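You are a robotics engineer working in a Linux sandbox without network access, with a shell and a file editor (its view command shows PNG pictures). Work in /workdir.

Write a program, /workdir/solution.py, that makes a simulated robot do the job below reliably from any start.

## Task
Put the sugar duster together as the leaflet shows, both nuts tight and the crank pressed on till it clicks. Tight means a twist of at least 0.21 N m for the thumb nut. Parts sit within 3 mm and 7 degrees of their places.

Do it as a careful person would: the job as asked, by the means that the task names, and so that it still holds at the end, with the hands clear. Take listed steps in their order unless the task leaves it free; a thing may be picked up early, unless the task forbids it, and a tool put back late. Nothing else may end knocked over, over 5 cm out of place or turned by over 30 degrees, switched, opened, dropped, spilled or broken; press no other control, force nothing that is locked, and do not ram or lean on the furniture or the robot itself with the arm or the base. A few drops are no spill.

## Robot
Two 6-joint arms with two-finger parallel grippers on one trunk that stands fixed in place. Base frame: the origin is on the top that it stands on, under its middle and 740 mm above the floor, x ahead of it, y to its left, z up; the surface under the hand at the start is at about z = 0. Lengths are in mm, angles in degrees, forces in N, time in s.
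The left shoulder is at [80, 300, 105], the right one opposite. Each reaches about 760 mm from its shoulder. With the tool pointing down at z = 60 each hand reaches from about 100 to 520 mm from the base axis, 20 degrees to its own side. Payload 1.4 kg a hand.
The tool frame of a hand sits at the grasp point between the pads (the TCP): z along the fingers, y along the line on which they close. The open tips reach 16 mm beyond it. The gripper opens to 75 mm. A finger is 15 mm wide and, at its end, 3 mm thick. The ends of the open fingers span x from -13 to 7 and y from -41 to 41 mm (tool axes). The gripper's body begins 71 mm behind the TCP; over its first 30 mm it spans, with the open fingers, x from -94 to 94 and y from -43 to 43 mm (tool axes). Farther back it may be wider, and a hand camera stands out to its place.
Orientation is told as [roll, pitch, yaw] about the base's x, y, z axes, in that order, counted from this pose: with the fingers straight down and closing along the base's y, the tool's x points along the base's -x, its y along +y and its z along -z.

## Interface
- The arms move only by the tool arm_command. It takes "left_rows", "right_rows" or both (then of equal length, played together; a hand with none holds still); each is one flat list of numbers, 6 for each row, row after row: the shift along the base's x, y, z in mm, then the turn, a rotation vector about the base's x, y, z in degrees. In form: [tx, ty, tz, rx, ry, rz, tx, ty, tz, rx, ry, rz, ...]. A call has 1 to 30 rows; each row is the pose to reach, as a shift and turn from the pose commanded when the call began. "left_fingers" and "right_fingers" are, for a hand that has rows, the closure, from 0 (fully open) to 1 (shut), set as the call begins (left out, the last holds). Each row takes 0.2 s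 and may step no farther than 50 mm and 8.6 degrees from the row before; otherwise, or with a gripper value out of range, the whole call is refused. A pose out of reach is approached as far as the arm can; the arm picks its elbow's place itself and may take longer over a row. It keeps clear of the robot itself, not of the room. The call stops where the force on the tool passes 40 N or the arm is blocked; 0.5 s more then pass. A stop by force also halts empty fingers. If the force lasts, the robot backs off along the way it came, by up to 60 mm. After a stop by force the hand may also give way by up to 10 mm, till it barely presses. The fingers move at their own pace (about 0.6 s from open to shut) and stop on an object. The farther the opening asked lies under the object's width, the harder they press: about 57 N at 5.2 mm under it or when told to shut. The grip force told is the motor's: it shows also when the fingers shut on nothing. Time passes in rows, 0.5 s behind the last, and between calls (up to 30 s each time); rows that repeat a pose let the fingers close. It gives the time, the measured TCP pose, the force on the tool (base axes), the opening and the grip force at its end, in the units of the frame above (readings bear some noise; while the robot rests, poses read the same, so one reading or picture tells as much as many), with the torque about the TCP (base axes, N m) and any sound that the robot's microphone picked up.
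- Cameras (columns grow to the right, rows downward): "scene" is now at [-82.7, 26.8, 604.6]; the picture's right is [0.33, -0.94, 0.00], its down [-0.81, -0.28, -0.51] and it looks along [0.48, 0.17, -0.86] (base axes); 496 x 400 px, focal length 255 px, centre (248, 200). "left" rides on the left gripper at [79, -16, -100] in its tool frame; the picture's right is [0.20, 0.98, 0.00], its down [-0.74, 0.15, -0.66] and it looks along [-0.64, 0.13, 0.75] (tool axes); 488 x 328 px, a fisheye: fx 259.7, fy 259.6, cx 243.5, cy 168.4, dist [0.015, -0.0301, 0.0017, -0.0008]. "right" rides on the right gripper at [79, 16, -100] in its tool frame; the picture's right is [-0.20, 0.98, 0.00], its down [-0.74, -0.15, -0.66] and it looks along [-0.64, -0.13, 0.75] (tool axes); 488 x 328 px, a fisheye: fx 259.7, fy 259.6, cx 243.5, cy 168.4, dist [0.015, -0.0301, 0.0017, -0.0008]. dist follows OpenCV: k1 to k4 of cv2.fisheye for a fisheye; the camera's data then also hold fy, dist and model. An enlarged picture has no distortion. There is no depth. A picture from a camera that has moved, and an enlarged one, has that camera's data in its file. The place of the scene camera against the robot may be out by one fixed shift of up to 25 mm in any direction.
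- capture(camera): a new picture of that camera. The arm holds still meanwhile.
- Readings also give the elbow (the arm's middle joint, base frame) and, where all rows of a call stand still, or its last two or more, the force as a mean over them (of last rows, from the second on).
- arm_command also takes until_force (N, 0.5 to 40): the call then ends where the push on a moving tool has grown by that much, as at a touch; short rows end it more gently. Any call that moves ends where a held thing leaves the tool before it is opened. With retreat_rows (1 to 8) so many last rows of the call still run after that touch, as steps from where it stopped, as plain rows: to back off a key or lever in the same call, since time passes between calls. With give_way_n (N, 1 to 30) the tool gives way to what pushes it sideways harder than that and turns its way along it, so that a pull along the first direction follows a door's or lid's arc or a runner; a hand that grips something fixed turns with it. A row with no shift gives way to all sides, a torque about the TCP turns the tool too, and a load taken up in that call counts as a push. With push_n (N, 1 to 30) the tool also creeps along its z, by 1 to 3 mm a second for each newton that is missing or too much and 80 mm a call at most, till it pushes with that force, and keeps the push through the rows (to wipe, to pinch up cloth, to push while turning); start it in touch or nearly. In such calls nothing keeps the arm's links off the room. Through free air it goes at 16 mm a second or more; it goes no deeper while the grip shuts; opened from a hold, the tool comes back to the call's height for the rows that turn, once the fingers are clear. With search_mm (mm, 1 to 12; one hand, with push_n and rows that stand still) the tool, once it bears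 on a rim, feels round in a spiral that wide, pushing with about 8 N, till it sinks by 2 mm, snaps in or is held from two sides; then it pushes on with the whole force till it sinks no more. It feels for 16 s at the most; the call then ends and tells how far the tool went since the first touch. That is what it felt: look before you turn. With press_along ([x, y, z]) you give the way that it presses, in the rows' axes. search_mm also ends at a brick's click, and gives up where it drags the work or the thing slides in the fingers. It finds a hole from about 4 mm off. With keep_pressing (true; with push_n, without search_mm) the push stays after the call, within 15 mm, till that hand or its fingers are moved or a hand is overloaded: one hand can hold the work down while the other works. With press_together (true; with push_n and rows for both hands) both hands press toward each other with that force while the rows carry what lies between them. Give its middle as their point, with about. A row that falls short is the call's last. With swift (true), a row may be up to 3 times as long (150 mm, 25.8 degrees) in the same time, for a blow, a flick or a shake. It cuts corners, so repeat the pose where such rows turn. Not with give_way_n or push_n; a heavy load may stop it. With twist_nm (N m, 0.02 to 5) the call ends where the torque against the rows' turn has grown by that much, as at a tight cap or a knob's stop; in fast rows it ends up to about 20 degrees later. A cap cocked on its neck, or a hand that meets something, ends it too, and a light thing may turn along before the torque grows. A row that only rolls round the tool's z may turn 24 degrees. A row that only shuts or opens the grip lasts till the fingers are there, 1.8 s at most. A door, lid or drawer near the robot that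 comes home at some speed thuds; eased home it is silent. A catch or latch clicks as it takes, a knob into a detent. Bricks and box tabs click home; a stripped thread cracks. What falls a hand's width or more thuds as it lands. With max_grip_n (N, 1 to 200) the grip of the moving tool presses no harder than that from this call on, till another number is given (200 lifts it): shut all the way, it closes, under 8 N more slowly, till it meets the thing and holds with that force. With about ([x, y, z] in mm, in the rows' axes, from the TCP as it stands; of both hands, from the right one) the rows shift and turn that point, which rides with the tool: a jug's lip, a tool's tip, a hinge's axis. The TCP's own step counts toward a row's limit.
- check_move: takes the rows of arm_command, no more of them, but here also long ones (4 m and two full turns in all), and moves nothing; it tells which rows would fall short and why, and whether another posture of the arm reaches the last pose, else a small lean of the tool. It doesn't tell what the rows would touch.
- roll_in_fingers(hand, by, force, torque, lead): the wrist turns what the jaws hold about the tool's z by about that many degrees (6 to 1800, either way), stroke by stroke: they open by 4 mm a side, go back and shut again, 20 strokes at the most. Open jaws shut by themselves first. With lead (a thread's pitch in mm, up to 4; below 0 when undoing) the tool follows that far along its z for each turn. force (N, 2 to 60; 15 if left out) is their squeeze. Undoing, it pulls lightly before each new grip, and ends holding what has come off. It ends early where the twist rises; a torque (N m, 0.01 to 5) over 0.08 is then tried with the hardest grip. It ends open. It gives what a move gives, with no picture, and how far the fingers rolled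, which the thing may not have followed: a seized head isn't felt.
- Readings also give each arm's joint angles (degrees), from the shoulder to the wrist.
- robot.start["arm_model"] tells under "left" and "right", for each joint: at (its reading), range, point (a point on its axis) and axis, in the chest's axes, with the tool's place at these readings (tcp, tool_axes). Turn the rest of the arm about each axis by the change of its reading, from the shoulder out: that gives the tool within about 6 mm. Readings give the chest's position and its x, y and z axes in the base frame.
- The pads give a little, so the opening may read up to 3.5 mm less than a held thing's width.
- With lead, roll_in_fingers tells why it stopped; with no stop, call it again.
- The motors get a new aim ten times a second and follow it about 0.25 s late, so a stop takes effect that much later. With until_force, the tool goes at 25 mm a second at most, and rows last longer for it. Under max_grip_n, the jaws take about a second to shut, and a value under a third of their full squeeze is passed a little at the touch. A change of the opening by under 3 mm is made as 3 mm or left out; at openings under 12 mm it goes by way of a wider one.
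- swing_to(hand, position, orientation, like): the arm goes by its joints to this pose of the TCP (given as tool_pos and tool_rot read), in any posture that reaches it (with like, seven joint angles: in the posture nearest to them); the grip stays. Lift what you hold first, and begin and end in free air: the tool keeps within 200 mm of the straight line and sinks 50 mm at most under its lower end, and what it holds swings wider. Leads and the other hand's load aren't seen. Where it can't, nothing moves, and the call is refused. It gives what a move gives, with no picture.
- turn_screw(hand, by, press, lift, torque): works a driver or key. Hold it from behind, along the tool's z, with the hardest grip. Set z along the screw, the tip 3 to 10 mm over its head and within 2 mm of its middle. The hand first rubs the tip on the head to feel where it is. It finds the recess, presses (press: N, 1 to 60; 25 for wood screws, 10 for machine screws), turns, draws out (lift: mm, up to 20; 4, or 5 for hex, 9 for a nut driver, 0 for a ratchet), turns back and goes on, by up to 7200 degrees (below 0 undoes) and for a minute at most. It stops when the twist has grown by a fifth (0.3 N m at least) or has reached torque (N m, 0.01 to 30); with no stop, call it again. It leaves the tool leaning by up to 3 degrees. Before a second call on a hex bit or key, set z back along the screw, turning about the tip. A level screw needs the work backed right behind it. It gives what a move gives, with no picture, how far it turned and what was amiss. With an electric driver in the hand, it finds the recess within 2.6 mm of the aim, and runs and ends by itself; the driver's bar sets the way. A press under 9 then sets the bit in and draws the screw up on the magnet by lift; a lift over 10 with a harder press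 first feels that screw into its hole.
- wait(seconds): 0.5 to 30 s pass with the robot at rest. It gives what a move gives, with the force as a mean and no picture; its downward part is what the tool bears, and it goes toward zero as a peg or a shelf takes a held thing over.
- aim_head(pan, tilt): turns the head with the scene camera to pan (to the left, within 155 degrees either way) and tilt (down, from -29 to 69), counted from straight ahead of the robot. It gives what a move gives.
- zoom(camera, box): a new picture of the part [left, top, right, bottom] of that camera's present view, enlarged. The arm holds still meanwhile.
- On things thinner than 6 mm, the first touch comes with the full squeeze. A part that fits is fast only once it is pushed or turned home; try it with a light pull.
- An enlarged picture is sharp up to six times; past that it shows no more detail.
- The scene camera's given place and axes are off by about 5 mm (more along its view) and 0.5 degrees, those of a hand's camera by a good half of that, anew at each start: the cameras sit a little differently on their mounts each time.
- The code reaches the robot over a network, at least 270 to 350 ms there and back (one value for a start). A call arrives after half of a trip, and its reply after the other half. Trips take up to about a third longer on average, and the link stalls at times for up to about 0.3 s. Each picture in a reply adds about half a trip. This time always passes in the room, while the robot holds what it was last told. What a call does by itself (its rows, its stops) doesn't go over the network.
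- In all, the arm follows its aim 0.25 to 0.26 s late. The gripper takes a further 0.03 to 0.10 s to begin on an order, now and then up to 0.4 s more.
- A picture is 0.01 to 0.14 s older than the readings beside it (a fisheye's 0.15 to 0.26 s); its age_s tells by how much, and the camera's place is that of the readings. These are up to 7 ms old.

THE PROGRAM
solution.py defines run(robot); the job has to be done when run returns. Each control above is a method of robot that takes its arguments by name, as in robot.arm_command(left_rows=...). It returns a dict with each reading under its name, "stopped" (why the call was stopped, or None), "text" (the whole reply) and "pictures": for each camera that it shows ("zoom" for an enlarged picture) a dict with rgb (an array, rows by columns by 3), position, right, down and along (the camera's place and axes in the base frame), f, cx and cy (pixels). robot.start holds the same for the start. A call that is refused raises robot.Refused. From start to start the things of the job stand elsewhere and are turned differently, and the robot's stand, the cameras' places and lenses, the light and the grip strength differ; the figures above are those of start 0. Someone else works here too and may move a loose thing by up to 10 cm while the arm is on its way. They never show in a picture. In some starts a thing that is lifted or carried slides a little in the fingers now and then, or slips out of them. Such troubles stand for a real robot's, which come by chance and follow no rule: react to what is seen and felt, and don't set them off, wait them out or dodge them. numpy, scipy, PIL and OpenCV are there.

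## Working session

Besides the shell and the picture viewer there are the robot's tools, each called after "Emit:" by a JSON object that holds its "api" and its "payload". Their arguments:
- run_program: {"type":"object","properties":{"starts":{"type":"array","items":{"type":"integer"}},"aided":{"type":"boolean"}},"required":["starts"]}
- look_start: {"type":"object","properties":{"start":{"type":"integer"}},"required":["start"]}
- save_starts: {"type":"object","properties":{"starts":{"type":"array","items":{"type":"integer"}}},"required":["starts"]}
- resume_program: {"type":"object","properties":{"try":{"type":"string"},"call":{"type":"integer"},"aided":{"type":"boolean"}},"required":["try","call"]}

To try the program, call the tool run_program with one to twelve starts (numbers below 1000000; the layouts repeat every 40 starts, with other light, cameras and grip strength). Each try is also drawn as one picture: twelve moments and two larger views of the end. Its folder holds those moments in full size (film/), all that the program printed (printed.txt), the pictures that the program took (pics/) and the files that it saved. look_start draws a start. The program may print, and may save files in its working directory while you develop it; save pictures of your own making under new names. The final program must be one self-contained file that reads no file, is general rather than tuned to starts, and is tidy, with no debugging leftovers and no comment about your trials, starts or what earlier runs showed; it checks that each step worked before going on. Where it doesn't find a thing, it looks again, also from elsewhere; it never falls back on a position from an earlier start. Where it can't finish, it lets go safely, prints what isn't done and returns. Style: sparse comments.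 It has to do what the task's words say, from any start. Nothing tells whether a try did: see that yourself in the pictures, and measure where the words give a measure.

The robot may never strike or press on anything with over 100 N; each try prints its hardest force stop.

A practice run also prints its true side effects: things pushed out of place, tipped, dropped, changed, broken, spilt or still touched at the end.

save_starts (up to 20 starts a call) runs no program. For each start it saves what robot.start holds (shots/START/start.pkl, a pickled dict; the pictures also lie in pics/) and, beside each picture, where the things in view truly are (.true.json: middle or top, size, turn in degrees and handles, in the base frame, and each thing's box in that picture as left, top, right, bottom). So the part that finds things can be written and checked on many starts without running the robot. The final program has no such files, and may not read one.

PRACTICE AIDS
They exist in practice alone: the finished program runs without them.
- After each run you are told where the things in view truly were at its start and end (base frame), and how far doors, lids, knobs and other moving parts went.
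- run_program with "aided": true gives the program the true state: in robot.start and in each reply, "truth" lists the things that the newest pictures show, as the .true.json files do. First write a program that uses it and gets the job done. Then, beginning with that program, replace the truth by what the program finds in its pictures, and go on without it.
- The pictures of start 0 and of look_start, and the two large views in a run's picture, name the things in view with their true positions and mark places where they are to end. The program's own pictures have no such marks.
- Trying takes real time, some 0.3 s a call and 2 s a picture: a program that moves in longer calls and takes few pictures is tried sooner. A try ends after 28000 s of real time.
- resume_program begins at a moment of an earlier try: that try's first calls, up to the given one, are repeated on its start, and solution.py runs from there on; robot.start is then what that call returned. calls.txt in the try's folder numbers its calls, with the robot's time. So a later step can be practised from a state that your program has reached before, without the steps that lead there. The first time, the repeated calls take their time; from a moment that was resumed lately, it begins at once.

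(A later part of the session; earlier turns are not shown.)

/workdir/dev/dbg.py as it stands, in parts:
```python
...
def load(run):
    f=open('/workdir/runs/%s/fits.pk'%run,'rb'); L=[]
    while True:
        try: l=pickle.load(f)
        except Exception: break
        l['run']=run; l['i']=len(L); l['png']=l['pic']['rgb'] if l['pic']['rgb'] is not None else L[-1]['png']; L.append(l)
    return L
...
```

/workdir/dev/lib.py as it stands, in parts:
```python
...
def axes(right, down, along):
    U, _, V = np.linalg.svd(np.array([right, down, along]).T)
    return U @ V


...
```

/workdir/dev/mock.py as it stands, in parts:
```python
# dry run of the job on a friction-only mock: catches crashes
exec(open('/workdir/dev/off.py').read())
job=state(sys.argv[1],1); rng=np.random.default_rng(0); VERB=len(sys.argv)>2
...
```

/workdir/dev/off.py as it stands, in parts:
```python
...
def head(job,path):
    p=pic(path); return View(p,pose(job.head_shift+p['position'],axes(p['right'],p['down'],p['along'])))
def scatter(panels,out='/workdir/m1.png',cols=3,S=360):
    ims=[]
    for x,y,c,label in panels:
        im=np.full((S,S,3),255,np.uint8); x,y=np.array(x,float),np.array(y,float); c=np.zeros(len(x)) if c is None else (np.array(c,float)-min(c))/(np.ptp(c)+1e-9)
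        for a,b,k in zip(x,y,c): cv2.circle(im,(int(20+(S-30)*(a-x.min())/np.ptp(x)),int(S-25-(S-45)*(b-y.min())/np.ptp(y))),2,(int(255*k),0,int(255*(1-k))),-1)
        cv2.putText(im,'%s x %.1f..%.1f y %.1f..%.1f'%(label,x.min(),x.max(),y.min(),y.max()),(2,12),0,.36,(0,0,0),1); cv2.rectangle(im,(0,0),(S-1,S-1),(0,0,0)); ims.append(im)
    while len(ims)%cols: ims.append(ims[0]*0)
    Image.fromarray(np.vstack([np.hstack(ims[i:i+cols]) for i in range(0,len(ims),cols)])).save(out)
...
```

Emit:
{"api": "run_program", "payload": {"starts": [62,68,66,42,32,33,34,35,36,37,38,39]}}

```text
start 62: the program ran to its end; ended at 2879 s after 1217 calls; force stops 0; side effects: none; picture: runs/047_start62/film.png
truly, at the start (base frame, mm): duster base middle [333.0, 196.0, 22.0], turned -93.0 degrees; bearing ring middle [297.0, 441.0, 9.0], turned 1.0 degrees; catch pan middle [292.0, 550.0, 16.0], turned -90.0 degrees; wire grid middle [448.0, 550.0, 17.0], turned -90.0 degrees; hopper bridge middle [488.0, -110.0, 17.0], turned -90.0 degrees; square column middle [495.0, 445.0, 66.0], turned -90.0 degrees; square column middle [495.0, 390.0, 66.0], turned -90.0 degrees; spout collar middle [141.0, -193.0, 15.0], turned 89.0 degrees; hopper tube middle [301.0, -116.0, 30.0], turned 3.0 degrees; sieve cup middle [144.0, -39.0, 28.0], turned 19.0 degrees; stirring paddle middle [291.0, -1.0, 49.0], turned 0.0 degrees; hopper lid middle [397.0, -143.0, 12.0], turned -170.0 degrees; shaft bush middle [345.0, -271.0, 11.0], turned 0.0 degrees; thumb nut middle [328.0, 382.0, 11.0], turned -150.0 degrees; thumb nut middle [383.0, 433.0, 11.0], turned -6.0 degrees; crank handle middle [414.0, -37.0, 19.0], turned 96.0 degrees
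truly, at the end (base frame, mm): duster base middle [333.0, 196.0, 22.0], turned -93.0 degrees; bearing ring middle [333.0, 196.0, 19.0], turned -33.0 degrees; catch pan middle [333.0, 196.0, 35.0], turned -154.0 degrees; wire grid middle [333.0, 195.0, 40.0], turned -139.0 degrees; hopper bridge middle [333.0, 195.0, 124.0], turned -93.0 degrees; square column middle [339.0, 294.0, 76.0], turned -94.0 degrees; square column middle [328.0, 98.0, 76.0], turned -94.0 degrees; hopper tube middle [334.0, 197.0, 158.0], turned 46.0 degrees; sieve cup middle [334.0, 198.0, 165.0], turned 76.0 degrees; stirring paddle middle [334.0, 198.0, 186.0], turned 28.0 degrees; hopper lid middle [334.0, 197.0, 195.0], turned -142.0 degrees; shaft bush middle [345.0, -271.0, 11.0], turned 0.0 degrees; thumb nut middle [339.0, 294.0, 136.0], turned 84.0 degrees; thumb nut middle [328.0, 98.0, 136.0], turned -54.0 degrees; crank handle middle [414.0, -37.0, 19.0], turned 96.0 degrees
Trying again, as the bridge does not go in.
Trying again, as the left arm stopped: stopped in row 7 (left hand): the held thing left the tool; the commanded pose is now the measured one.
Trying again, as the thumb nut is not where it was seen.
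Trying again, as the bush was not found.
Trying again, as the bush was not found.
Trying again, as the bush was not found.
Trying again, as the bush was not found.
Trying again, as the bush was not found.
bush Trouble('the bush was not found')
cpu 275 mem 391

start 68: the program ran to its end; ended at 1716 s after 758 calls; force stops 0; side effects: none; picture: runs/047_start68/film.png
truly, at the start (base frame, mm): duster base middle [334.0, 67.0, 22.0], turned -90.0 degrees; bearing ring middle [140.0, 280.0, 5.0], turned -86.0 degrees; catch pan middle [290.0, 461.0, 16.0], turned -61.0 degrees; wire grid middle [448.0, 450.0, 17.0], turned -90.0 degrees; hopper bridge middle [488.0, -210.0, 17.0], turned -90.0 degrees; square column middle [495.0, 345.0, 66.0], turned -90.0 degrees; square column middle [495.0, 290.0, 66.0], turned -90.0 degrees; spout collar middle [258.0, -125.0, 19.0], turned -90.0 degrees; hopper tube middle [104.0, -133.0, 26.0], turned -124.0 degrees; sieve cup middle [206.0, -377.0, 28.0], turned -161.0 degrees; stirring paddle middle [335.0, -125.0, 49.0], turned -90.0 degrees; hopper lid middle [351.0, -249.0, 12.0], turned 73.0 degrees; shaft bush middle [362.0, -322.0, 14.0], turned 100.0 degrees; thumb nut middle [325.0, 320.0, 11.0], turned -90.0 degrees; thumb nut middle [431.0, 337.0, 11.0], turned 145.0 degrees; crank handle middle [410.0, -209.0, 19.0], turned -90.0 degrees
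truly, at the end (base frame, mm): duster base middle [334.0, 67.0, 22.0], turned -90.0 degrees; catch pan middle [334.0, 67.0, 35.0], turned -137.0 degrees; wire grid middle [334.0, 68.0, 40.0], turned -152.0 degrees; hopper bridge middle [334.0, 66.0, 124.0], turned -90.0 degrees; square column middle [335.0, 165.0, 76.0], turned -92.0 degrees; square column middle [334.0, -31.0, 76.0], turned 178.0 degrees; spout collar middle [333.0, 66.0, 128.0], turned -76.0 degrees; hopper tube middle [333.0, 66.0, 158.0], turned -18.0 degrees; sieve cup middle [334.0, 67.0, 165.0], turned -44.0 degrees; stirring paddle middle [334.0, 68.0, 186.0], turned -92.0 degrees; hopper lid middle [333.0, 67.0, 195.0], turned 116.0 degrees; shaft bush middle [334.0, 67.0, 203.0], turned -125.0 degrees; thumb nut middle [334.0, -31.0, 136.0], turned -143.0 degrees; thumb nut middle [335.0, 165.0, 136.0], turned 103.0 degrees; crank handle middle [334.0, 47.0, 235.0], turned -90.0 degrees
all done
cpu 137 mem 247

start 66: the program ran to its end; ended at 1819 s after 808 calls; force stops 0; side effects: none; picture: runs/047_start66/film.png
truly, at the start (base frame, mm): duster base middle [367.0, 89.0, 22.0], turned -94.0 degrees; bearing ring middle [174.0, 431.0, 5.0], turned -161.0 degrees; catch pan middle [292.0, 450.0, 16.0], turned -90.0 degrees; wire grid middle [448.0, 450.0, 17.0], turned -90.0 degrees; hopper bridge middle [488.0, -210.0, 17.0], turned -90.0 degrees; square column middle [495.0, 345.0, 66.0], turned -90.0 degrees; square column middle [495.0, 290.0, 66.0], turned -90.0 degrees; spout collar middle [82.0, -152.0, 15.0], turned 25.0 degrees; hopper tube middle [259.0, -186.0, 30.0], turned -19.0 degrees; sieve cup middle [254.0, -368.0, 28.0], turned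 74.0 degrees; stirring paddle middle [316.0, -114.0, 49.0], turned 102.0 degrees; hopper lid middle [335.0, -210.0, 12.0], turned -90.0 degrees; shaft bush middle [351.0, -323.0, 14.0], turned 46.0 degrees; thumb nut middle [344.0, 304.0, 11.0], turned 175.0 degrees; thumb nut middle [400.0, 320.0, 11.0], turned -90.0 degrees; crank handle middle [406.0, -237.0, 19.0], turned 64.0 degrees
truly, at the end (base frame, mm): duster base middle [367.0, 89.0, 22.0], turned -94.0 degrees; bearing ring middle [367.0, 90.0, 19.0], turned 166.0 degrees; catch pan middle [367.0, 90.0, 35.0], turned -155.0 degrees; wire grid middle [367.0, 90.0, 40.0], turned -140.0 degrees; hopper bridge middle [367.0, 89.0, 124.0], turned -94.0 degrees; square column middle [375.0, 187.0, 76.0], turned -95.0 degrees; square column middle [360.0, -8.0, 76.0], turned -94.0 degrees; spout collar middle [367.0, 89.0, 128.0], turned 112.0 degrees; hopper tube middle [366.0, 89.0, 158.0], turned 7.0 degrees; sieve cup middle [366.0, 90.0, 165.0], turned 100.0 degrees; stirring paddle middle [366.0, 91.0, 186.0], turned 153.0 degrees; hopper lid middle [366.0, 90.0, 195.0], turned -65.0 degrees; shaft bush middle [366.0, 91.0, 203.0], turned 146.0 degrees; thumb nut middle [360.0, -8.0, 136.0], turned 131.0 degrees; thumb nut middle [375.0, 187.0, 136.0], turned -119.0 degrees; crank handle middle [368.0, 112.0, 235.0], turned 86.0 degrees
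Trying again, as there is no clear way for the arm.
all done
cpu 137 mem 247

start 42: the program ran to its end; ended at 404 s after 112 calls; force stops 0; side effects: none; picture: runs/047_start42/film.png
truly, at the start (base frame, mm): duster base middle [321.0, 183.0, 22.0], turned -102.0 degrees; catch pan middle [276.0, 547.0, 16.0], turned 33.0 degrees; wire grid middle [448.0, 550.0, 17.0], turned -90.0 degrees; hopper bridge middle [488.0, -110.0, 17.0], turned -90.0 degrees; square column middle [495.0, 445.0, 66.0], turned -90.0 degrees; spout collar middle [258.0, -25.0, 19.0], turned -90.0 degrees; hopper tube middle [241.0, -156.0, 30.0], turned 93.0 degrees; sieve cup middle [161.0, -74.0, 28.0], turned 77.0 degrees; stirring paddle middle [419.0, -53.0, 49.0], turned 19.0 degrees; hopper lid middle [335.0, -110.0, 12.0], turned -90.0 degrees; shaft bush middle [360.0, -181.0, 14.0], turned 28.0 degrees; thumb nut middle [327.0, 387.0, 11.0], turned -143.0 degrees; thumb nut middle [426.0, 409.0, 11.0], turned 29.0 degrees; crank handle middle [416.0, -184.0, 19.0], turned -54.0 degrees; hopper tray middle [370.0, -110.0, 7.0], turned -90.0 degrees; pan tray middle [370.0, 490.0, 12.0], turned -90.0 degrees
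truly, at the end (base frame, mm): duster base middle [321.0, 183.0, 22.0], turned -102.0 degrees; bearing ring middle [136.0, 309.0, 5.0], turned 85.0 degrees; catch pan middle [276.0, 547.0, 16.0], turned 33.0 degrees; wire grid middle [448.0, 550.0, 17.0], turned -90.0 degrees; hopper bridge middle [488.0, -110.0, 17.0], turned -90.0 degrees; square column middle [495.0, 445.0, 66.0], turned -90.0 degrees; square column middle [495.0, 390.0, 66.0], turned -90.0 degrees; spout collar middle [258.0, -25.0, 19.0], turned -90.0 degrees; hopper tube middle [241.0, -156.0, 30.0], turned 93.0 degrees; sieve cup middle [161.0, -74.0, 28.0], turned 77.0 degrees; stirring paddle middle [419.0, -53.0, 49.0], turned 19.0 degrees; hopper lid middle [335.0, -110.0, 12.0], turned -90.0 degrees; shaft bush middle [360.0, -181.0, 14.0], turned 28.0 degrees; thumb nut middle [327.0, 387.0, 11.0], turned -143.0 degrees; thumb nut middle [426.0, 409.0, 11.0], turned 29.0 degrees; crank handle middle [416.0, -184.0, 19.0], turned -54.0 degrees
Trying again, as the bearing ring is not where it was seen.
Trying again, as no hand can take the bearing ring to its place.
Trying again, as no hand can take the bearing ring to its place.
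Trying again, as no hand can take the bearing ring to its place.
Trying again, as no hand can take the bearing ring to its place.
bearing ring Trouble('no hand can take the bearing ring to its place')
cpu 109 mem 298

start 32: the program ran to its end; ended at 1805 s after 804 calls; force stops 0; side effects: none; picture: runs/047_start32/film.png
truly, at the start (base frame, mm): duster base middle [379.0, -58.0, 22.0], turned -11.0 degrees; catch pan middle [292.0, 350.0, 16.0], turned -90.0 degrees; wire grid middle [448.0, 350.0, 17.0], turned -90.0 degrees; hopper bridge middle [488.0, -310.0, 17.0], turned -90.0 degrees; square column middle [495.0, 245.0, 66.0], turned -90.0 degrees; square column middle [495.0, 190.0, 66.0], turned -90.0 degrees; spout collar middle [285.0, -224.0, 19.0], turned -89.0 degrees; hopper tube middle [243.0, -478.0, 26.0], turned -112.0 degrees; sieve cup middle [245.0, -359.0, 32.0], turned -167.0 degrees; stirring paddle middle [361.0, -231.0, 49.0], turned 78.0 degrees; hopper lid middle [335.0, -310.0, 12.0], turned -90.0 degrees; shaft bush middle [330.0, -417.0, 14.0], turned 10.0 degrees; thumb nut middle [341.0, 245.0, 11.0], turned 26.0 degrees; thumb nut middle [413.0, 240.0, 11.0], turned -138.0 degrees; crank handle middle [410.0, -309.0, 19.0], turned -90.0 degrees; pan tray middle [370.0, 290.0, 12.0], turned -90.0 degrees
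truly, at the end (base frame, mm): duster base middle [379.0, -58.0, 22.0], turned -11.0 degrees; catch pan middle [379.0, -58.0, 35.0], turned -162.0 degrees; wire grid middle [380.0, -57.0, 40.0], turned -133.0 degrees; hopper bridge middle [380.0, -59.0, 124.0], turned -11.0 degrees; square column middle [283.0, -39.0, 76.0], turned 167.0 degrees; square column middle [475.0, -77.0, 76.0], turned -103.0 degrees; spout collar middle [379.0, -59.0, 128.0], turned -71.0 degrees; hopper tube middle [379.0, -59.0, 158.0], turned -3.0 degrees; sieve cup middle [379.0, -59.0, 165.0], turned -89.0 degrees; stirring paddle middle [378.0, -59.0, 186.0], turned 107.0 degrees; hopper lid middle [379.0, -59.0, 195.0], turned -58.0 degrees; shaft bush middle [379.0, -59.0, 203.0], turned 116.0 degrees; thumb nut middle [283.0, -39.0, 136.0], turned -30.0 degrees; thumb nut middle [475.0, -77.0, 136.0], turned -162.0 degrees; crank handle middle [399.0, -64.0, 235.0], turned -13.0 degrees
Trying again, as the hopper tube is not where it was seen.
all done
cpu 133 mem 300

start 33: the program ran to its end; ended at 1986 s after 883 calls; force stops 0; side effects: none; picture: runs/047_start33/film.png
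truly, at the start (base frame, mm): duster base middle [368.0, 54.0, 22.0], turned -163.0 degrees; bearing ring middle [151.0, 304.0, 5.0], turned 48.0 degrees; catch pan middle [292.0, 450.0, 16.0], turned -90.0 degrees; wire grid middle [448.0, 450.0, 17.0], turned -90.0 degrees; hopper bridge middle [488.0, -210.0, 17.0], turned -90.0 degrees; square column middle [495.0, 345.0, 66.0], turned -90.0 degrees; square column middle [495.0, 290.0, 66.0], turned -90.0 degrees; spout collar middle [118.0, -170.0, 15.0], turned 18.0 degrees; hopper tube middle [250.0, -292.0, 30.0], turned 30.0 degrees; sieve cup middle [206.0, -376.0, 28.0], turned 6.0 degrees; stirring paddle middle [424.0, -275.0, 49.0], turned 179.0 degrees; hopper lid middle [340.0, -192.0, 12.0], turned -4.0 degrees; shaft bush middle [329.0, -316.0, 14.0], turned 125.0 degrees; thumb nut middle [334.0, 343.0, 11.0], turned -34.0 degrees; thumb nut middle [355.0, 263.0, 11.0], turned 119.0 degrees; crank handle middle [410.0, -209.0, 19.0], turned -90.0 degrees
truly, at the end (base frame, mm): duster base middle [368.0, 54.0, 22.0], turned -163.0 degrees; catch pan middle [368.0, 54.0, 35.0], turned -164.0 degrees; wire grid middle [369.0, 54.0, 40.0], turned -149.0 degrees; hopper bridge middle [368.0, 55.0, 124.0], turned 17.0 degrees; square column middle [462.0, 83.0, 76.0], turned -163.0 degrees; square column middle [274.0, 25.0, 76.0], turned -163.0 degrees; spout collar middle [369.0, 54.0, 128.0], turned 112.0 degrees; hopper tube middle [369.0, 54.0, 158.0], turned 107.0 degrees; sieve cup middle [369.0, 54.0, 165.0], turned 133.0 degrees; stirring paddle middle [369.0, 53.0, 186.0], turned -104.0 degrees; hopper lid middle [369.0, 53.0, 195.0], turned 12.0 degrees; shaft bush middle [369.0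, 53.0, 203.0], turned -110.0 degrees; thumb nut middle [462.0, 83.0, 136.0], turned -42.0 degrees; thumb nut middle [274.0, 25.0, 136.0], turned -34.0 degrees; crank handle middle [349.0, 46.0, 235.0], turned -163.0 degrees
Trying again, as the thumb nut is not where it was seen.
all done
cpu 146 mem 265

start 34: the program ran to its end; ended at 1691 s after 795 calls; force stops 0; side effects: none; picture: runs/047_start34/film.png
truly, at the start (base frame, mm): duster base middle [307.0, -254.0, 22.0], turned -88.0 degrees; bearing ring middle [82.0, -56.0, 5.0], turned 156.0 degrees; catch pan middle [226.0, 83.0, 16.0], turned 76.0 degrees; wire grid middle [398.0, 100.0, 17.0], turned -90.0 degrees; hopper bridge middle [438.0, -560.0, 17.0], turned -90.0 degrees; square column middle [445.0, -5.0, 66.0], turned -90.0 degrees; square column middle [445.0, -60.0, 66.0], turned -90.0 degrees; spout collar middle [37.0, -499.0, 15.0], turned -6.0 degrees; hopper tube middle [230.0, -602.0, 30.0], turned 50.0 degrees; sieve cup middle [128.0, -724.0, 28.0], turned -87.0 degrees; stirring paddle middle [309.0, -448.0, 49.0], turned -36.0 degrees; hopper lid middle [324.0, -579.0, 12.0], turned -162.0 degrees; shaft bush middle [353.0, -652.0, 14.0], turned 67.0 degrees; thumb nut middle [275.0, -30.0, 11.0], turned -90.0 degrees; thumb nut middle [321.0, -40.0, 11.0], turned 175.0 degrees; crank handle middle [350.0, -503.0, 19.0], turned -172.0 degrees
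truly, at the end (base frame, mm): duster base middle [307.0, -254.0, 22.0], turned -88.0 degrees; catch pan middle [307.0, -254.0, 35.0], turned 32.0 degrees; wire grid middle [308.0, -254.0, 40.0], turned -120.0 degrees; hopper bridge middle [308.0, -256.0, 124.0], turned -88.0 degrees; square column middle [304.0, -156.0, 76.0], turned -90.0 degrees; square column middle [311.0, -352.0, 76.0], turned -90.0 degrees; spout collar middle [307.0, -256.0, 128.0], turned 131.0 degrees; hopper tube middle [307.0, -255.0, 158.0], turned 127.0 degrees; sieve cup middle [308.0, -255.0, 165.0], turned 5.0 degrees; stirring paddle middle [308.0, -255.0, 186.0], turned -28.0 degrees; hopper lid middle [308.0, -255.0, 195.0], turned -104.0 degrees; shaft bush middle [307.0, -255.0, 203.0], turned 111.0 degrees; thumb nut middle [304.0, -156.0, 136.0], turned -116.0 degrees; thumb nut middle [311.0, -352.0, 136.0], turned 108.0 degrees; crank handle middle [308.0, -276.0, 235.0], turned -89.0 degrees
all done
cpu 133 mem 317

start 35: the program ran to its end; ended at 1903 s after 825 calls; force stops 0; side effects: none; picture: runs/047_start35/film.png
truly, at the start (base frame, mm): duster base middle [377.0, 52.0, 22.0], turned -177.0 degrees; bearing ring middle [139.0, 260.0, 5.0], turned -88.0 degrees; catch pan middle [304.0, 433.0, 16.0], turned -87.0 degrees; wire grid middle [450.0, 458.0, 17.0], turned -77.0 degrees; hopper bridge middle [488.0, -210.0, 17.0], turned -90.0 degrees; square column middle [512.0, 337.0, 66.0], turned -87.0 degrees; square column middle [514.0, 282.0, 66.0], turned -87.0 degrees; spout collar middle [177.0, -142.0, 15.0], turned 11.0 degrees; hopper tube middle [286.0, -371.0, 26.0], turned 32.0 degrees; sieve cup middle [251.0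, -269.0, 32.0], turned 72.0 degrees; stirring paddle middle [342.0, -143.0, 49.0], turned 132.0 degrees; hopper lid middle [335.0, -210.0, 12.0], turned -90.0 degrees; shaft bush middle [354.0, -334.0, 14.0], turned -118.0 degrees; thumb nut middle [357.0, 269.0, 11.0], turned 72.0 degrees; thumb nut middle [436.0, 346.0, 11.0], turned -132.0 degrees; crank handle middle [410.0, -209.0, 19.0], turned -90.0 degrees
truly, at the end (base frame, mm): duster base middle [377.0, 52.0, 22.0], turned -177.0 degrees; catch pan middle [377.0, 52.0, 35.0], turned -160.0 degrees; wire grid middle [377.0, 53.0, 40.0], turned -151.0 degrees; hopper bridge middle [377.0, 53.0, 124.0], turned 3.0 degrees; square column middle [474.0, 57.0, 76.0], turned -88.0 degrees; square column middle [279.0, 47.0, 76.0], turned -178.0 degrees; spout collar middle [377.0, 52.0, 128.0], turned 42.0 degrees; hopper tube middle [378.0, 52.0, 158.0], turned 110.0 degrees; sieve cup middle [377.0, 52.0, 165.0], turned 149.0 degrees; stirring paddle middle [376.0, 53.0, 186.0], turned 123.0 degrees; hopper lid middle [377.0, 52.0, 195.0], turned -69.0 degrees; shaft bush middle [376.0, 52.0, 203.0], turned -69.0 degrees; thumb nut middle [279.0, 47.0, 136.0], turned 24.0 degrees; thumb nut middle [474.0, 57.0, 136.0], turned -167.0 degrees; crank handle middle [397.0, 53.0, 235.0], turned 2.0 degrees
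all done
cpu 135 mem 247

start 36: the program ran to its end; ended at 1989 s after 915 calls; force stops 0; side effects: none; picture: runs/047_start36/film.png
truly, at the start (base frame, mm): duster base middle [325.0, 120.0, 22.0], turned 14.0 degrees; bearing ring middle [198.0, 281.0, 9.0], turned 129.0 degrees; catch pan middle [242.0, 450.0, 16.0], turned -90.0 degrees; wire grid middle [398.0, 450.0, 17.0], turned -90.0 degrees; hopper bridge middle [438.0, -210.0, 17.0], turned -90.0 degrees; square column middle [445.0, 345.0, 66.0], turned -90.0 degrees; square column middle [445.0, 290.0, 66.0], turned -90.0 degrees; spout collar middle [201.0, -160.0, 19.0], turned -85.0 degrees; hopper tube middle [225.0, -309.0, 30.0], turned 134.0 degrees; sieve cup middle [59.0, -154.0, 28.0], turned 115.0 degrees; stirring paddle middle [299.0, -113.0, 49.0], turned -5.0 degrees; hopper lid middle [285.0, -210.0, 12.0], turned -90.0 degrees; shaft bush middle [348.0, -291.0, 14.0], turned 171.0 degrees; thumb nut middle [281.0, 307.0, 11.0], turned -123.0 degrees; thumb nut middle [336.0, 319.0, 11.0], turned 25.0 degrees; crank handle middle [356.0, -178.0, 19.0], turned -129.0 degrees
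truly, at the end (base frame, mm): duster base middle [325.0, 120.0, 22.0], turned 14.0 degrees; bearing ring middle [326.0, 120.0, 19.0], turned 52.0 degrees; catch pan middle [326.0, 120.0, 35.0], turned -166.0 degrees; wire grid middle [326.0, 120.0, 40.0], turned -151.0 degrees; hopper bridge middle [325.0, 120.0, 124.0], turned 14.0 degrees; square column middle [420.0, 144.0, 76.0], turned -77.0 degrees; square column middle [230.0, 97.0, 76.0], turned -167.0 degrees; spout collar middle [326.0, 120.0, 128.0], turned -45.0 degrees; hopper tube middle [326.0, 119.0, 158.0], turned 147.0 degrees; sieve cup middle [326.0, 119.0, 165.0], turned -155.0 degrees; stirring paddle middle [326.0, 120.0, 186.0], turned 15.0 degrees; hopper lid middle [326.0, 119.0, 195.0], turned -59.0 degrees; shaft bush middle [326.0, 120.0, 203.0], turned -126.0 degrees; thumb nut middle [230.0, 97.0, 136.0], turned 155.0 degrees; thumb nut middle [420.0, 144.0, 136.0], turned -18.0 degrees; crank handle middle [305.0, 115.0, 235.0], turned -167.0 degrees
Trying again, as the arm cannot line the hopper tube up.
Trying again, as the arm cannot line the hopper tube up.
all done
cpu 150 mem 247

start 37: the program ran to its end; ended at 1809 s after 811 calls; force stops 0; side effects: none; picture: runs/047_start37/film.png
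truly, at the start (base frame, mm): duster base middle [247.0, 34.0, 22.0], turned -91.0 degrees; bearing ring middle [172.0, 290.0, 9.0], turned -121.0 degrees; catch pan middle [233.0, 405.0, 16.0], turned -90.0 degrees; wire grid middle [389.0, 406.0, 17.0], turned -90.0 degrees; hopper bridge middle [438.0, -260.0, 17.0], turned -90.0 degrees; square column middle [437.0, 301.0, 66.0], turned -90.0 degrees; square column middle [433.0, 247.0, 66.0], turned -90.0 degrees; spout collar middle [129.0, -170.0, 15.0], turned -122.0 degrees; hopper tube middle [236.0, -430.0, 26.0], turned -7.0 degrees; sieve cup middle [230.0, -337.0, 32.0], turned -8.0 degrees; stirring paddle middle [296.0, -342.0, 49.0], turned -1.0 degrees; hopper lid middle [311.0, -272.0, 12.0], turned 50.0 degrees; shaft bush middle [358.0, -189.0, 14.0], turned -148.0 degrees; thumb nut middle [388.0, 271.0, 11.0], turned 108.0 degrees; thumb nut middle [296.0, 231.0, 11.0], turned -55.0 degrees; crank handle middle [310.0, -170.0, 19.0], turned 79.0 degrees
truly, at the end (base frame, mm): duster base middle [247.0, 34.0, 22.0], turned -91.0 degrees; catch pan middle [247.0, 34.0, 35.0], turned 180.0 degrees; wire grid middle [247.0, 34.0, 40.0], turned -151.0 degrees; hopper bridge middle [247.0, 34.0, 124.0], turned -90.0 degrees; square column middle [248.0, 132.0, 76.0], turned -93.0 degrees; square column middle [246.0, -64.0, 76.0], turned 179.0 degrees; spout collar middle [247.0, 34.0, 128.0], turned -48.0 degrees; hopper tube middle [247.0, 34.0, 158.0], turned 98.0 degrees; sieve cup middle [248.0, 35.0, 165.0], turned 98.0 degrees; stirring paddle middle [247.0, 34.0, 186.0], turned 88.0 degrees; hopper lid middle [248.0, 35.0, 195.0], turned 95.0 degrees; shaft bush middle [247.0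, 34.0, 203.0], turned -103.0 degrees; thumb nut middle [248.0, 132.0, 136.0], turned 56.0 degrees; thumb nut middle [246.0, -64.0, 136.0], turned 174.0 degrees; crank handle middle [248.0, 55.0, 235.0], turned 89.0 degrees
Trying again, as the thumb nut is not where it was seen.
all done
cpu 145 mem 247

start 38: the program ran to its end; ended at 2048 s after 968 calls; force stops 0; side effects: none; picture: runs/047_start38/film.png
truly, at the start (base frame, mm): duster base middle [332.0, 181.0, 22.0], turned 101.0 degrees; bearing ring middle [151.0, 501.0, 5.0], turned 58.0 degrees; catch pan middle [292.0, 550.0, 16.0], turned -90.0 degrees; wire grid middle [454.0, 571.0, 17.0], turned -29.0 degrees; hopper bridge middle [488.0, -110.0, 17.0], turned -90.0 degrees; square column middle [495.0, 445.0, 66.0], turned -90.0 degrees; square column middle [495.0, 390.0, 66.0], turned -90.0 degrees; spout collar middle [258.0, -25.0, 19.0], turned -90.0 degrees; hopper tube middle [111.0, -122.0, 26.0], turned -155.0 degrees; sieve cup middle [253.0, -114.0, 32.0], turned 55.0 degrees; stirring paddle middle [342.0, 4.0, 49.0], turned 140.0 degrees; hopper lid middle [346.0, -106.0, 12.0], turned -44.0 degrees; shaft bush middle [382.0, -206.0, 14.0], turned -75.0 degrees; thumb nut middle [327.0, 453.0, 11.0], turned 167.0 degrees; thumb nut middle [420.0, 439.0, 11.0], turned -155.0 degrees; crank handle middle [424.0, -91.0, 19.0], turned 100.0 degrees
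truly, at the end (base frame, mm): duster base middle [332.0, 181.0, 22.0], turned 101.0 degrees; bearing ring middle [332.0, 181.0, 19.0], turned -21.0 degrees; catch pan middle [332.0, 181.0, 35.0], turned -155.0 degrees; wire grid middle [332.0, 180.0, 40.0], turned -80.0 degrees; hopper bridge middle [332.0, 181.0, 124.0], turned -79.0 degrees; square column middle [314.0, 277.0, 76.0], turned -81.0 degrees; square column middle [350.0, 85.0, 76.0], turned -80.0 degrees; spout collar middle [333.0, 181.0, 128.0], turned -62.0 degrees; hopper tube middle [332.0, 181.0, 158.0], turned -85.0 degrees; sieve cup middle [332.0, 181.0, 165.0], turned 95.0 degrees; stirring paddle middle [332.0, 182.0, 186.0], turned 100.0 degrees; hopper lid middle [331.0, 181.0, 195.0], turned 13.0 degrees; shaft bush middle [331.0, 182.0, 203.0], turned -35.0 degrees; thumb nut middle [314.0, 277.0, 136.0], turned 120.0 degrees; thumb nut middle [350.0, 85.0, 136.0], turned 133.0 degrees; crank handle middle [327.0, 203.0, 235.0], turned 101.0 degrees
Trying again, as the lid does not go in.
all done
cpu 137 mem 247

start 39: the program ran to its end; ended at 1880 s after 858 calls; force stops 0; side effects: none; picture: runs/047_start39/film.png
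truly, at the start (base frame, mm): duster base middle [327.0, 126.0, 22.0], turned -87.0 degrees; catch pan middle [295.0, 500.0, 16.0], turned -90.0 degrees; wire grid middle [453.0, 512.0, 17.0], turned 24.0 degrees; hopper bridge middle [488.0, -160.0, 17.0], turned -90.0 degrees; square column middle [498.0, 341.0, 66.0], turned -90.0 degrees; spout collar middle [155.0, -146.0, 15.0], turned -157.0 degrees; hopper tube middle [247.0, -96.0, 30.0], turned -103.0 degrees; sieve cup middle [223.0, -330.0, 28.0], turned -150.0 degrees; stirring paddle middle [364.0, -58.0, 49.0], turned 149.0 degrees; hopper lid middle [335.0, -160.0, 12.0], turned -90.0 degrees; shaft bush middle [430.0, -134.0, 14.0], turned -3.0 degrees; thumb nut middle [352.0, 342.0, 11.0], turned -91.0 degrees; thumb nut middle [455.0, 389.0, 11.0], turned 87.0 degrees; crank handle middle [401.0, -242.0, 19.0], turned 174.0 degrees; hopper tray middle [370.0, -160.0, 7.0], turned -90.0 degrees; pan tray middle [373.0, 440.0, 12.0], turned -90.0 degrees
truly, at the end (base frame, mm): duster base middle [327.0, 126.0, 22.0], turned -87.0 degrees; catch pan middle [327.0, 126.0, 35.0], turned -162.0 degrees; wire grid middle [327.0, 125.0, 40.0], turned -32.0 degrees; hopper bridge middle [327.0, 126.0, 124.0], turned -86.0 degrees; square column middle [321.0, 224.0, 76.0], turned -88.0 degrees; square column middle [332.0, 28.0, 76.0], turned -177.0 degrees; spout collar middle [327.0, 126.0, 128.0], turned -107.0 degrees; hopper tube middle [327.0, 126.0, 158.0], turned -71.0 degrees; sieve cup middle [327.0, 127.0, 165.0], turned -26.0 degrees; stirring paddle middle [326.0, 127.0, 187.0], turned 101.0 degrees; hopper lid middle [327.0, 126.0, 195.0], turned -56.0 degrees; shaft bush middle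 [326.0, 126.0, 203.0], turned 21.0 degrees; thumb nut middle [332.0, 28.0, 136.0], turned -155.0 degrees; thumb nut middle [321.0, 224.0, 136.0], turned 49.0 degrees; crank handle middle [330.0, 105.0, 235.0], turned -80.0 degrees
all done
cpu 151 mem 247
```

```bash
cd /workdir; cp -r src /tmp/src_047; grep -v "nudge" runs/047_start42/log.txt | cut -c1-150 | grep -v "^  File\|^    " | tail -70; ls runs/047_start42/pics | wc -l
```

```text
found lid [ 338.95 -105.05    2.48] 1.00/52
found thumb nut [334.19 388.01   2.55] 1.00/32
found sieve cup [163.   -67.03   2.48] 0.98/45
found hopper tube [ 246.52 -145.37    2.51] 0.95/80
found spout collar [266.73 -20.58   2.52] 0.91/109
found bridge [ 490.56 -105.81   11.99] 0.89/156
found catch pan [286.4  545.94   2.48] 0.85/196
found bush [ 365.31 -171.54    2.5 ] 0.90/31
found thumb nut [436.78 406.14   2.52] 0.93/30
found column [502.45 445.11   3.98] 0.83/89
found column [501.82 389.94   4.01] 0.83/89
found crank [ 414.26 -158.96    2.48] 0.82/67
found wire grid [455.27 549.27   2.62] 0.67/319
found paddle [429.65 -44.3    2.52] 0.72/80
shift [-8.01 -7.1   0.  ] [ 0.    0.   -9.65]
search left [409.96 483.9    0.  ]
search left [320.66 544.93   0.  ]
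search left [145. 390.   0.]
found bearing ring [128.68 388.92   2.49] 0.77/57
  tray 0.92/184 [ 0.69 -1.25 -0.04  0.   -0.   -0.01]
  tray 0.90/183 [-4.1   6.37 -0.34 -0.    0.    0.42]
vs truth 
CHECKPOINT survey 182.1
  socket -98 covered 0.000 0.92/212
  socket 98 covered 0.000 0.92/212
DONE uncover
CHECKPOINT uncover 197.4
  spot bearing ring 0.20/121 [  3.51 -21.8   -0.     0.01   0.     0.  ]
  inspect bearing ring 0.21 0.34/116 [ -7.14 -39.86  54.63   6.97   1.57  -0.  ]
TROUBLE the bearing ring is not where it was seen 211.9
follow base 0.93/212 [-4.9  -3.74  0.29 -0.01 -0.01  0.11]
found bearing ring [132.23 312.     2.48] 0.82/57
  spot bearing ring 0.94/158 [ 0.06 -1.99  0.56  0.04  0.01 -0.  ]
TROUBLE no hand can take the bearing ring to its place 268.7
follow base 0.92/212 [-4.83 -3.76  0.29 -0.01 -0.01  0.12]
  spot bearing ring 0.88/152 [ 2.88 -0.65  0.38  0.03 -0.01  0.  ]
TROUBLE no hand can take the bearing ring to its place 302.3
follow base 0.93/212 [-4.88 -3.75  0.31 -0.01 -0.01  0.11]
  spot bearing ring 0.82/130 [-1.6  -1.65 -0.62 -0.04 -0.01 -0.  ]
TROUBLE no hand can take the bearing ring to its place 330.7
follow base 0.93/212 [-4.88 -3.75  0.31 -0.01 -0.01  0.11]
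  spot bearing ring 0.84/155 [ 1.76  1.49  0.47  0.03 -0.01  0.  ]
TROUBLE no hand can take the bearing ring to its place 361.1
follow base 0.92/212 [-4.88 -3.75  0.31 -0.01 -0.01  0.11]
  spot bearing ring 0.95/132 [-1.34  1.35  0.07 -0.01 -0.   -0.  ]
TROUBLE no hand can take the bearing ring to its place 392.0
Traceback (most recent call last):
<run_path>.Trouble: no hand can take the bearing ring to its place

82
```

```bash
cd /workdir; grep -v "nudge" runs/047_start62/log.txt | cut -c1-150 | grep -n "found\|search\|fallen\|inspect\|TROUBLE\|DONE" | head -120; grep -n "bush" runs/046_start22/log.txt | head
```

```text
1:found thumb nut [328.54 374.26   2.49] 1.00/34
2:found lid [ 393.89 -152.74    2.52] 0.98/57
3:found spout collar [ 136.28 -203.94    2.48] 0.95/63
4:found bridge [ 486.71 -119.58   11.98] 0.91/184
5:found hopper tube [ 298.03 -126.62    2.48] 0.93/91
6:found thumb nut [381.22 424.9    2.48] 0.94/33
7:found bearing ring [295.96 433.32   2.54] 0.91/45
8:found sieve cup [143.32 -47.82   2.5 ] 0.90/78
9:found catch pan [287.27 540.     2.62] 0.83/231
10:found crank [412.29 -67.58   2.51] 0.82/79
11:found column [492.46 437.65   4.1 ] 0.80/102
12:found paddle [289.89 -12.14   2.5 ] 0.74/112
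13:found column [494.69 383.47   4.  ] 0.73/103
14:found wire grid [445.15 542.33   2.49] 0.62/377
16:search right [ 407.96 -113.87    0.  ]
17:search right [317.29 -54.89   0.  ]
18:search right [ 210. -290.    0.]
19:search right [ 390. -250.    0.]
20:search right [190. -80.   0.]
27:DONE uncover
52:DONE bearing ring
75:DONE catch pan
101:DONE wire grid
128:DONE column
154:DONE column
303:TROUBLE the bridge does not go in 800.3
313:  fallen? bush [ 320.83 -264.39   37.75] 24.255310194647294 0.61/33 True
314:  fallen? bush [ 335.83 -275.03   13.66] 24.52891553889541 0.58/36 True
315:  fallen? bush [ 325.15 -265.28   37.13] 49.788023040255155 0.56/32 True
316:  fallen? bush [ 341.83 -274.97   12.59] 50.68202347101693 0.54/39 True
346:DONE bridge
355:TROUBLE the left arm stopped: stopped in row 7 (left hand): the held thing left the tool; the commanded pose is now the measured one 1002.1
362:found thumb nut [429.17 388.46   2.54] 0.97/33
363:  fallen? bush [317.84 373.71  41.17] 2.2106283322510136 0.77/57 True
364:  fallen? bush [334.22 379.06  14.83] 25.301072943970777 0.69/48 True
365:  fallen? bush [324.93 377.53  41.69] 48.57135770545578 0.61/54 True
366:  fallen? bush [335.36 378.42  15.07] 48.05010203748391 0.46/56 True
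367:  inspect bush 0.63 0.63/222 [-0.98 -1.05  1.36 -0.98 -0.42  0.  ]
368:  inspect bush 0.62 0.62/222 [-0.02 -0.02  0.04 -0.03  0.02  0.  ]
369:  inspect bush 0.45 0.45/206 [ 0.58  0.19  3.78 -2.39  0.42 -0.  ]
370:  inspect bush 0.46 0.46/204 [ 0.37  0.06  0.66  0.35 -0.73 -0.  ]
371:  inspect bush 0.62 0.62/216 [  3.05   0.73  15.99   2.48 -19.21   0.02]
372:  inspect bush 0.63 0.64/213 [ 0.46  0.45  0.25  1.31 -1.26  0.  ]
373:  inspect bush 0.41 0.42/243 [ -0.08   2.27   8.43  -9.02 -16.21   0.01]
374:  fallen? bush [311.48 359.27  39.51] 1.9041411384017617 0.73/60 True
375:  fallen? bush [317.73 361.21  37.99] 49.73200376120883 0.54/52 True
376:  fallen? bush [315.79 364.69  37.95] 48.844119300311355 0.51/51 True
377:  inspect bush 0.52 0.53/250 [-2.84 -2.95  3.26 -0.95  0.02 -0.  ]
378:  inspect bush 0.54 0.56/250 [-0.46 -0.36  0.57 -0.12  0.15 -0.  ]
379:  inspect bush 0.48 0.48/217 [  0.59  -0.22   3.84 -10.28  -3.07  -0.01]
380:  inspect bush 0.47 0.47/217 [ 0.01 -0.11  0.7  -1.19 -0.46 -0.  ]
381:  inspect bush 0.41 0.42/215 [ 1.48 -0.77  6.33  5.58 -4.68  0.  ]
382:  fallen? bush [326.71 382.38  12.75] 24.711284973235372 0.58/31 True
383:  fallen? bush [310.17 370.17  36.47] 24.641888967450463 0.58/31 True
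384:  fallen? bush [310.11 362.75  37.5 ] 24.513412574488267 0.51/35 True
385:  fallen? bush [241.28 318.55 130.16] 3.1569929582276126 0.47/40 True
386:  fallen? bush [309.9  369.97  37.39] 50.14020429407479 0.47/34 True
387:  fallen? bush [313.95 366.17  37.28] 50.16529813139027 0.48/31 True
388:search right [ 403.83 -113.19    0.  ]
389:search right [314.37 -52.38   0.  ]
390:search right [ 210. -290.    0.]
391:search right [ 390. -250.    0.]
392:search right [190. -80.   0.]
447:DONE thumb nut
451:  inspect thumb nut 0.00 0.00/296 [0. 0. 0. 0. 0. 0.]
452:TROUBLE the thumb nut is not where it was seen 1499.2
454:found thumb nut [330.6 381.3   2.5] 0.94/34
512:DONE thumb nut
537:DONE spout collar
560:DONE hopper tube
588:DONE sieve cup
616:DONE paddle
652:DONE lid
664:TROUBLE the bush was not found 2231.0
670:search right [ 405.6  -117.49    0.  ]
671:search right [315.68 -57.37   0.  ]
672:search right [ 210. -290.    0.]
673:search right [ 390. -250.    0.]
674:search right [190. -80.   0.]
685:TROUBLE the bush was not found 2377.6
696:TROUBLE the bush was not found 2480.3
702:search right [ 405.6  -117.49    0.  ]
703:search right [315.68 -57.37   0.  ]
704:search right [ 210. -290.    0.]
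705:search right [ 390. -250.    0.]
706:search right [190. -80.   0.]
717:TROUBLE the bush was not found 2622.8
728:TROUBLE the bush was not found 2727.9
734:search right [ 405.6  -117.49    0.  ]
735:search right [315.68 -57.37   0.  ]
736:search right [ 210. -290.    0.]
737:search right [ 390. -250.    0.]
738:search right [190. -80.   0.]
749:TROUBLE the bush was not found 2866.7
766:    raise Trouble(f'the {kind.name} was not found')
767:<run_path>.Trouble: the bush was not found
```

View /workdir/runs/047_start62/film.png

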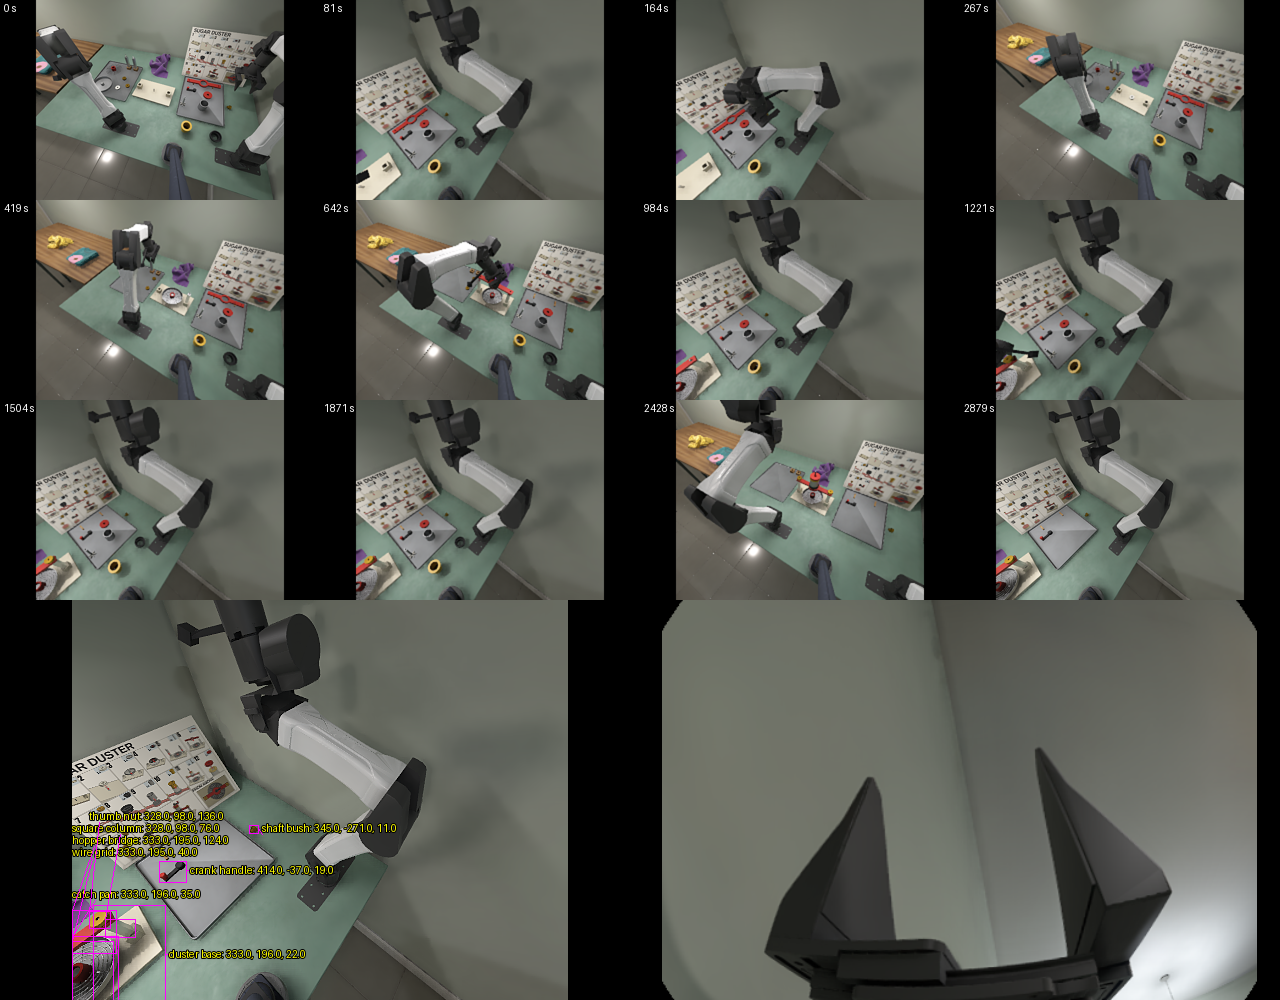

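```bash
cd /workdir; cat > /tmp/t14.py <<'EOF'
exec(open('/workdir/dev/off.py').read())
run='047_start62'; P=np.array([345,-271,11.]); ims=[]
for f in sorted(glob.glob('/workdir/runs/%s/pics/*.png'%run)):
    try: d=json.load(open(f.replace('.png','.json')))
    except Exception: continue
    if d.get('model') or 'dist' in d: continue
    R=axes(d['right'],d['down'],d['along']); c=R.T@(P-d['position'])
    if c[2]<50: continue
    u=c[:2]/c[2]*d['f']+[d['cx'],d['cy']]; s=d['f']/c[2]
    im=np.array(Image.open(f).convert('RGB')); h=int(45*s)
    if h<u[0]<im.shape[1]-h and h<u[1]<im.shape[0]-h:
        ims.append((s,os.path.basename(f),cv2.resize(im[int(u[1])-h:int(u[1])+h,int(u[0])-h:int(u[0])+h],(240,240),interpolation=cv2.INTER_CUBIC)))
ims.sort(key=lambda t:-t[0]); print(len(ims),[(round(s,2),n) for s,n,_ in ims[:30]])
sel=[i[2] for i in ims[:40:4]]
while len(sel)%5: sel.append(sel[0]*0)
Image.fromarray(np.vstack([np.hstack(sel[i:i+5]) for i in range(0,len(sel),5)])).save('/workdir/m1.png')
EOF
python3 /tmp/t14.py; cat src/e_find.py
```

```text
54 [(np.float64(2.31), '907_zoom.png'), (np.float64(1.66), '072_zoom.png'), (np.float64(1.53), '1180_zoom.png'), (np.float64(1.43), '1275_zoom.png'), (np.float64(1.32), '1085_zoom.png'), (np.float64(1.18), '574_zoom.png'), (np.float64(1.13), '576_zoom.png'), (np.float64(1.13), '1178_zoom.png'), (np.float64(1.13), '1079_zoom.png'), (np.float64(1.1), '070_zoom.png'), (np.float64(1.06), '1273_zoom.png'), (np.float64(0.91), '1083_zoom.png'), (np.float64(0.84), '570_zoom.png'), (np.float64(0.77), '461_zoom.png'), (np.float64(0.77), '553_zoom.png'), (np.float64(0.77), '1214_zoom.png'), (np.float64(0.77), '1061_zoom.png'), (np.float64(0.77), '1156_zoom.png'), (np.float64(0.77), '006_zoom.png'), (np.float64(0.77), '1118_zoom.png'), (np.float64(0.77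), '723_zoom.png'), (np.float64(0.77), '1252_zoom.png'), (np.float64(0.75), '1171_zoom.png'), (np.float64(0.75), '1132_zoom.png'), (np.float64(0.75), '1076_zoom.png'), (np.float64(0.75), '1228_zoom.png'), (np.float64(0.75), '475_zoom.png'), (np.float64(0.75), '567_zoom.png'), (np.float64(0.75), '023_zoom.png'), (np.float64(0.75), '737_zoom.png')]
# ---------------------------------------------------------------- finding parts

@dataclass(eq=False)
class Find:
    thing: Thing
    view: View
    share: float
    count: int

    def doubt(self):
        return -self.share * min(self.count, 32) - .01 * self.count


def paint_share(view, kind, R, places):
    shares = [view.lookup(view.painted(colour), view.pixels(P @ R.T + places[:, None]), False).mean(1)
              for colour, P in kind.paint]
    return np.min(shares, axis=0)


def headings(kind):
    return [turn(2, yaw) for yaw in (np.arange(0, kind.symmetry, min(20, 700 / kind.radius)) if kind.symmetry else [0])]


def tumbles(kind):
    """The ways in which a part may have come to rest after a fall."""
    if kind.symmetry >= 180:
        return headings(kind)
    leans = (25, 50, 75, 95) if kind.height > kind.radius * .9 else (22,)
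    rolled = turn(2, 0 if kind.flats else kind.symmetry / 2)
    return headings(kind) + [turn(2, yaw) @ turn(1, lean) @ rolled for lean in leans
                             for yaw in np.arange(0, 360, min(1500 / lean, 1200 / kind.height))]


def likely_poses(view, kind, turns, level, count, step=2.5, covers=()):
    """Poses with the part's middle at the level at which its edges and colours agree best with the picture."""
    step *= 2 if kind.radius > 60 else 1
    u = np.mgrid[0:view.size[0]:step, 0:view.size[1]:step].reshape(2, -1).T
    middles, cells = view.ground(u, level), (u * 3 // view.size) @ [1, 3]
    near = np.flatnonzero((norm(middles[:, :2], axis=1) < 950) & (middles[:, 0] > -80))
    closeness = np.maximum(1 - view.edge_maps() / (1.6 * step), 0)
    closeness -= np.array([cv2.blur(layer, (41, 41)) for layer in closeness])
    for shape, T in covers:
        eye, ends = apply(inv(T), view.T[:3, 3]), apply(inv(T), middles[near])
        near = near[~shape.hides(eye, ends + (ends - eye) * (shape is kind.shape))]
        P, D = shape.outline(eye, 4)
        for (x, y), way in zip(view.pixels(apply(T, P)), view.directions(apply(T, P), D @ T[:3, :3].T)):
            if view.inside(np.array([x, y]), 0):
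                closeness[np.arange(way - 1, way + 2) % 8, max(int(y) - 8, 0):int(y) + 9, max(int(x) - 8, 0):int(x) + 9] = 0
    rated = []
    for R in turns:
        places = middles - R[:, 2] * kind.height / 2
        chosen = near[paint_share(view, kind, R, places[near]) > .55]
        for cell in np.unique(cells[chosen]):
            here = places[chosen[cells[chosen] == cell]]
            T = pose(here.mean(0), R)
            P, D = kind.shape.seen(apply(inv(T), view.T[:3, 3]), 3)
            some = np.linspace(0, len(P) - 1, 56).astype(int)
            P, D = P[some] @ R.T, D[some] @ R.T
            ways = view.directions(P + T[:3, 3], D)
            for skip, keep in (5, 250), (1, 40):
                score = view.lookup(closeness, view.pixels(P[::skip] + here[:, None]), 0, ways[::skip]).mean(1)
                order = np.argsort(-score)[:keep]
                here, score = here[order], score[order]
            rated += [(value, place, R) for value, place in zip(score, here) if value > .2]
    best = []
    for _, place, R in sorted(rated, key=lambda entry: -entry[0]):
        thing = Thing(kind, pose(place, R))
        if all(norm(thing.middle() - other.middle()) > 16 or R[:, 2] @ other.T[:3, 2] < .87 for other in best):
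            best.append(thing)
        if len(best) == count:
            break
    return [thing.T for thing in best]


def likely_places(view, kind, z, count):
    return likely_poses(view, kind, headings(kind), z + kind.height / 2, count)


def confirmed(view, kind, matches):
    return [Find(Thing(kind, m.T), view, m.share, m.count) for m in matches
            if m.share > .45 and paint_share(view, kind, m.T[:3, :3], m.T[None, :3, 3])[0] > .55]


def find(view, kind, levels, covers=(), heights=.5, holder=False):
    """The parts of this kind that stand upright in the view, at one of the levels."""
    group, doubt = [(kind.shape, pose())] + [(HOLDER.shape, pose())] * holder, 2 + kind.radius / 20
    cov = spread(doubt, doubt, heights, .15, .15, min(12, 450 / kind.radius) if kind.symmetry else .01)
    places = [T for z in levels for T in likely_places(view, kind, z, 5 if kind in (NUT, COLUMN) else 3)]
    return confirmed(view, kind, [Fit(view, group, T, cov, covers).best(.8, 2) for T in places])


def fit_freely(view, thing, covers, doubt=1.):
    """Fits a part that may lie in any way near its pose, most in doubt along the line of sight."""
    kind, middle = thing.kind, pose((0, 0, thing.kind.height / 2))
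    sight = apply(inv(thing.T @ middle), view.T[:3, 3])
    cov = spread(4, 4, 4, 9, 9, kind.yaw_doubt(9))
    cov[:3, :3] += 100 * np.outer(sight, sight) / (sight @ sight)
    match = Fit(view, [(kind.shape, inv(middle))], thing.T @ middle, doubt ** 2 * cov, covers).best(.8, 4)
    match.T = match.T @ inv(middle)
    return match


def find_fallen(view, kind, levels, covers):
    rise = min(kind.radius, kind.height / 2)
    poses = [T for z in levels for T in likely_poses(view, kind, tumbles(kind), z + rise, 6, 3.5, covers)]
    return confirmed(view, kind, [fit_freely(view, Thing(kind, T), covers) for T in poses])
```

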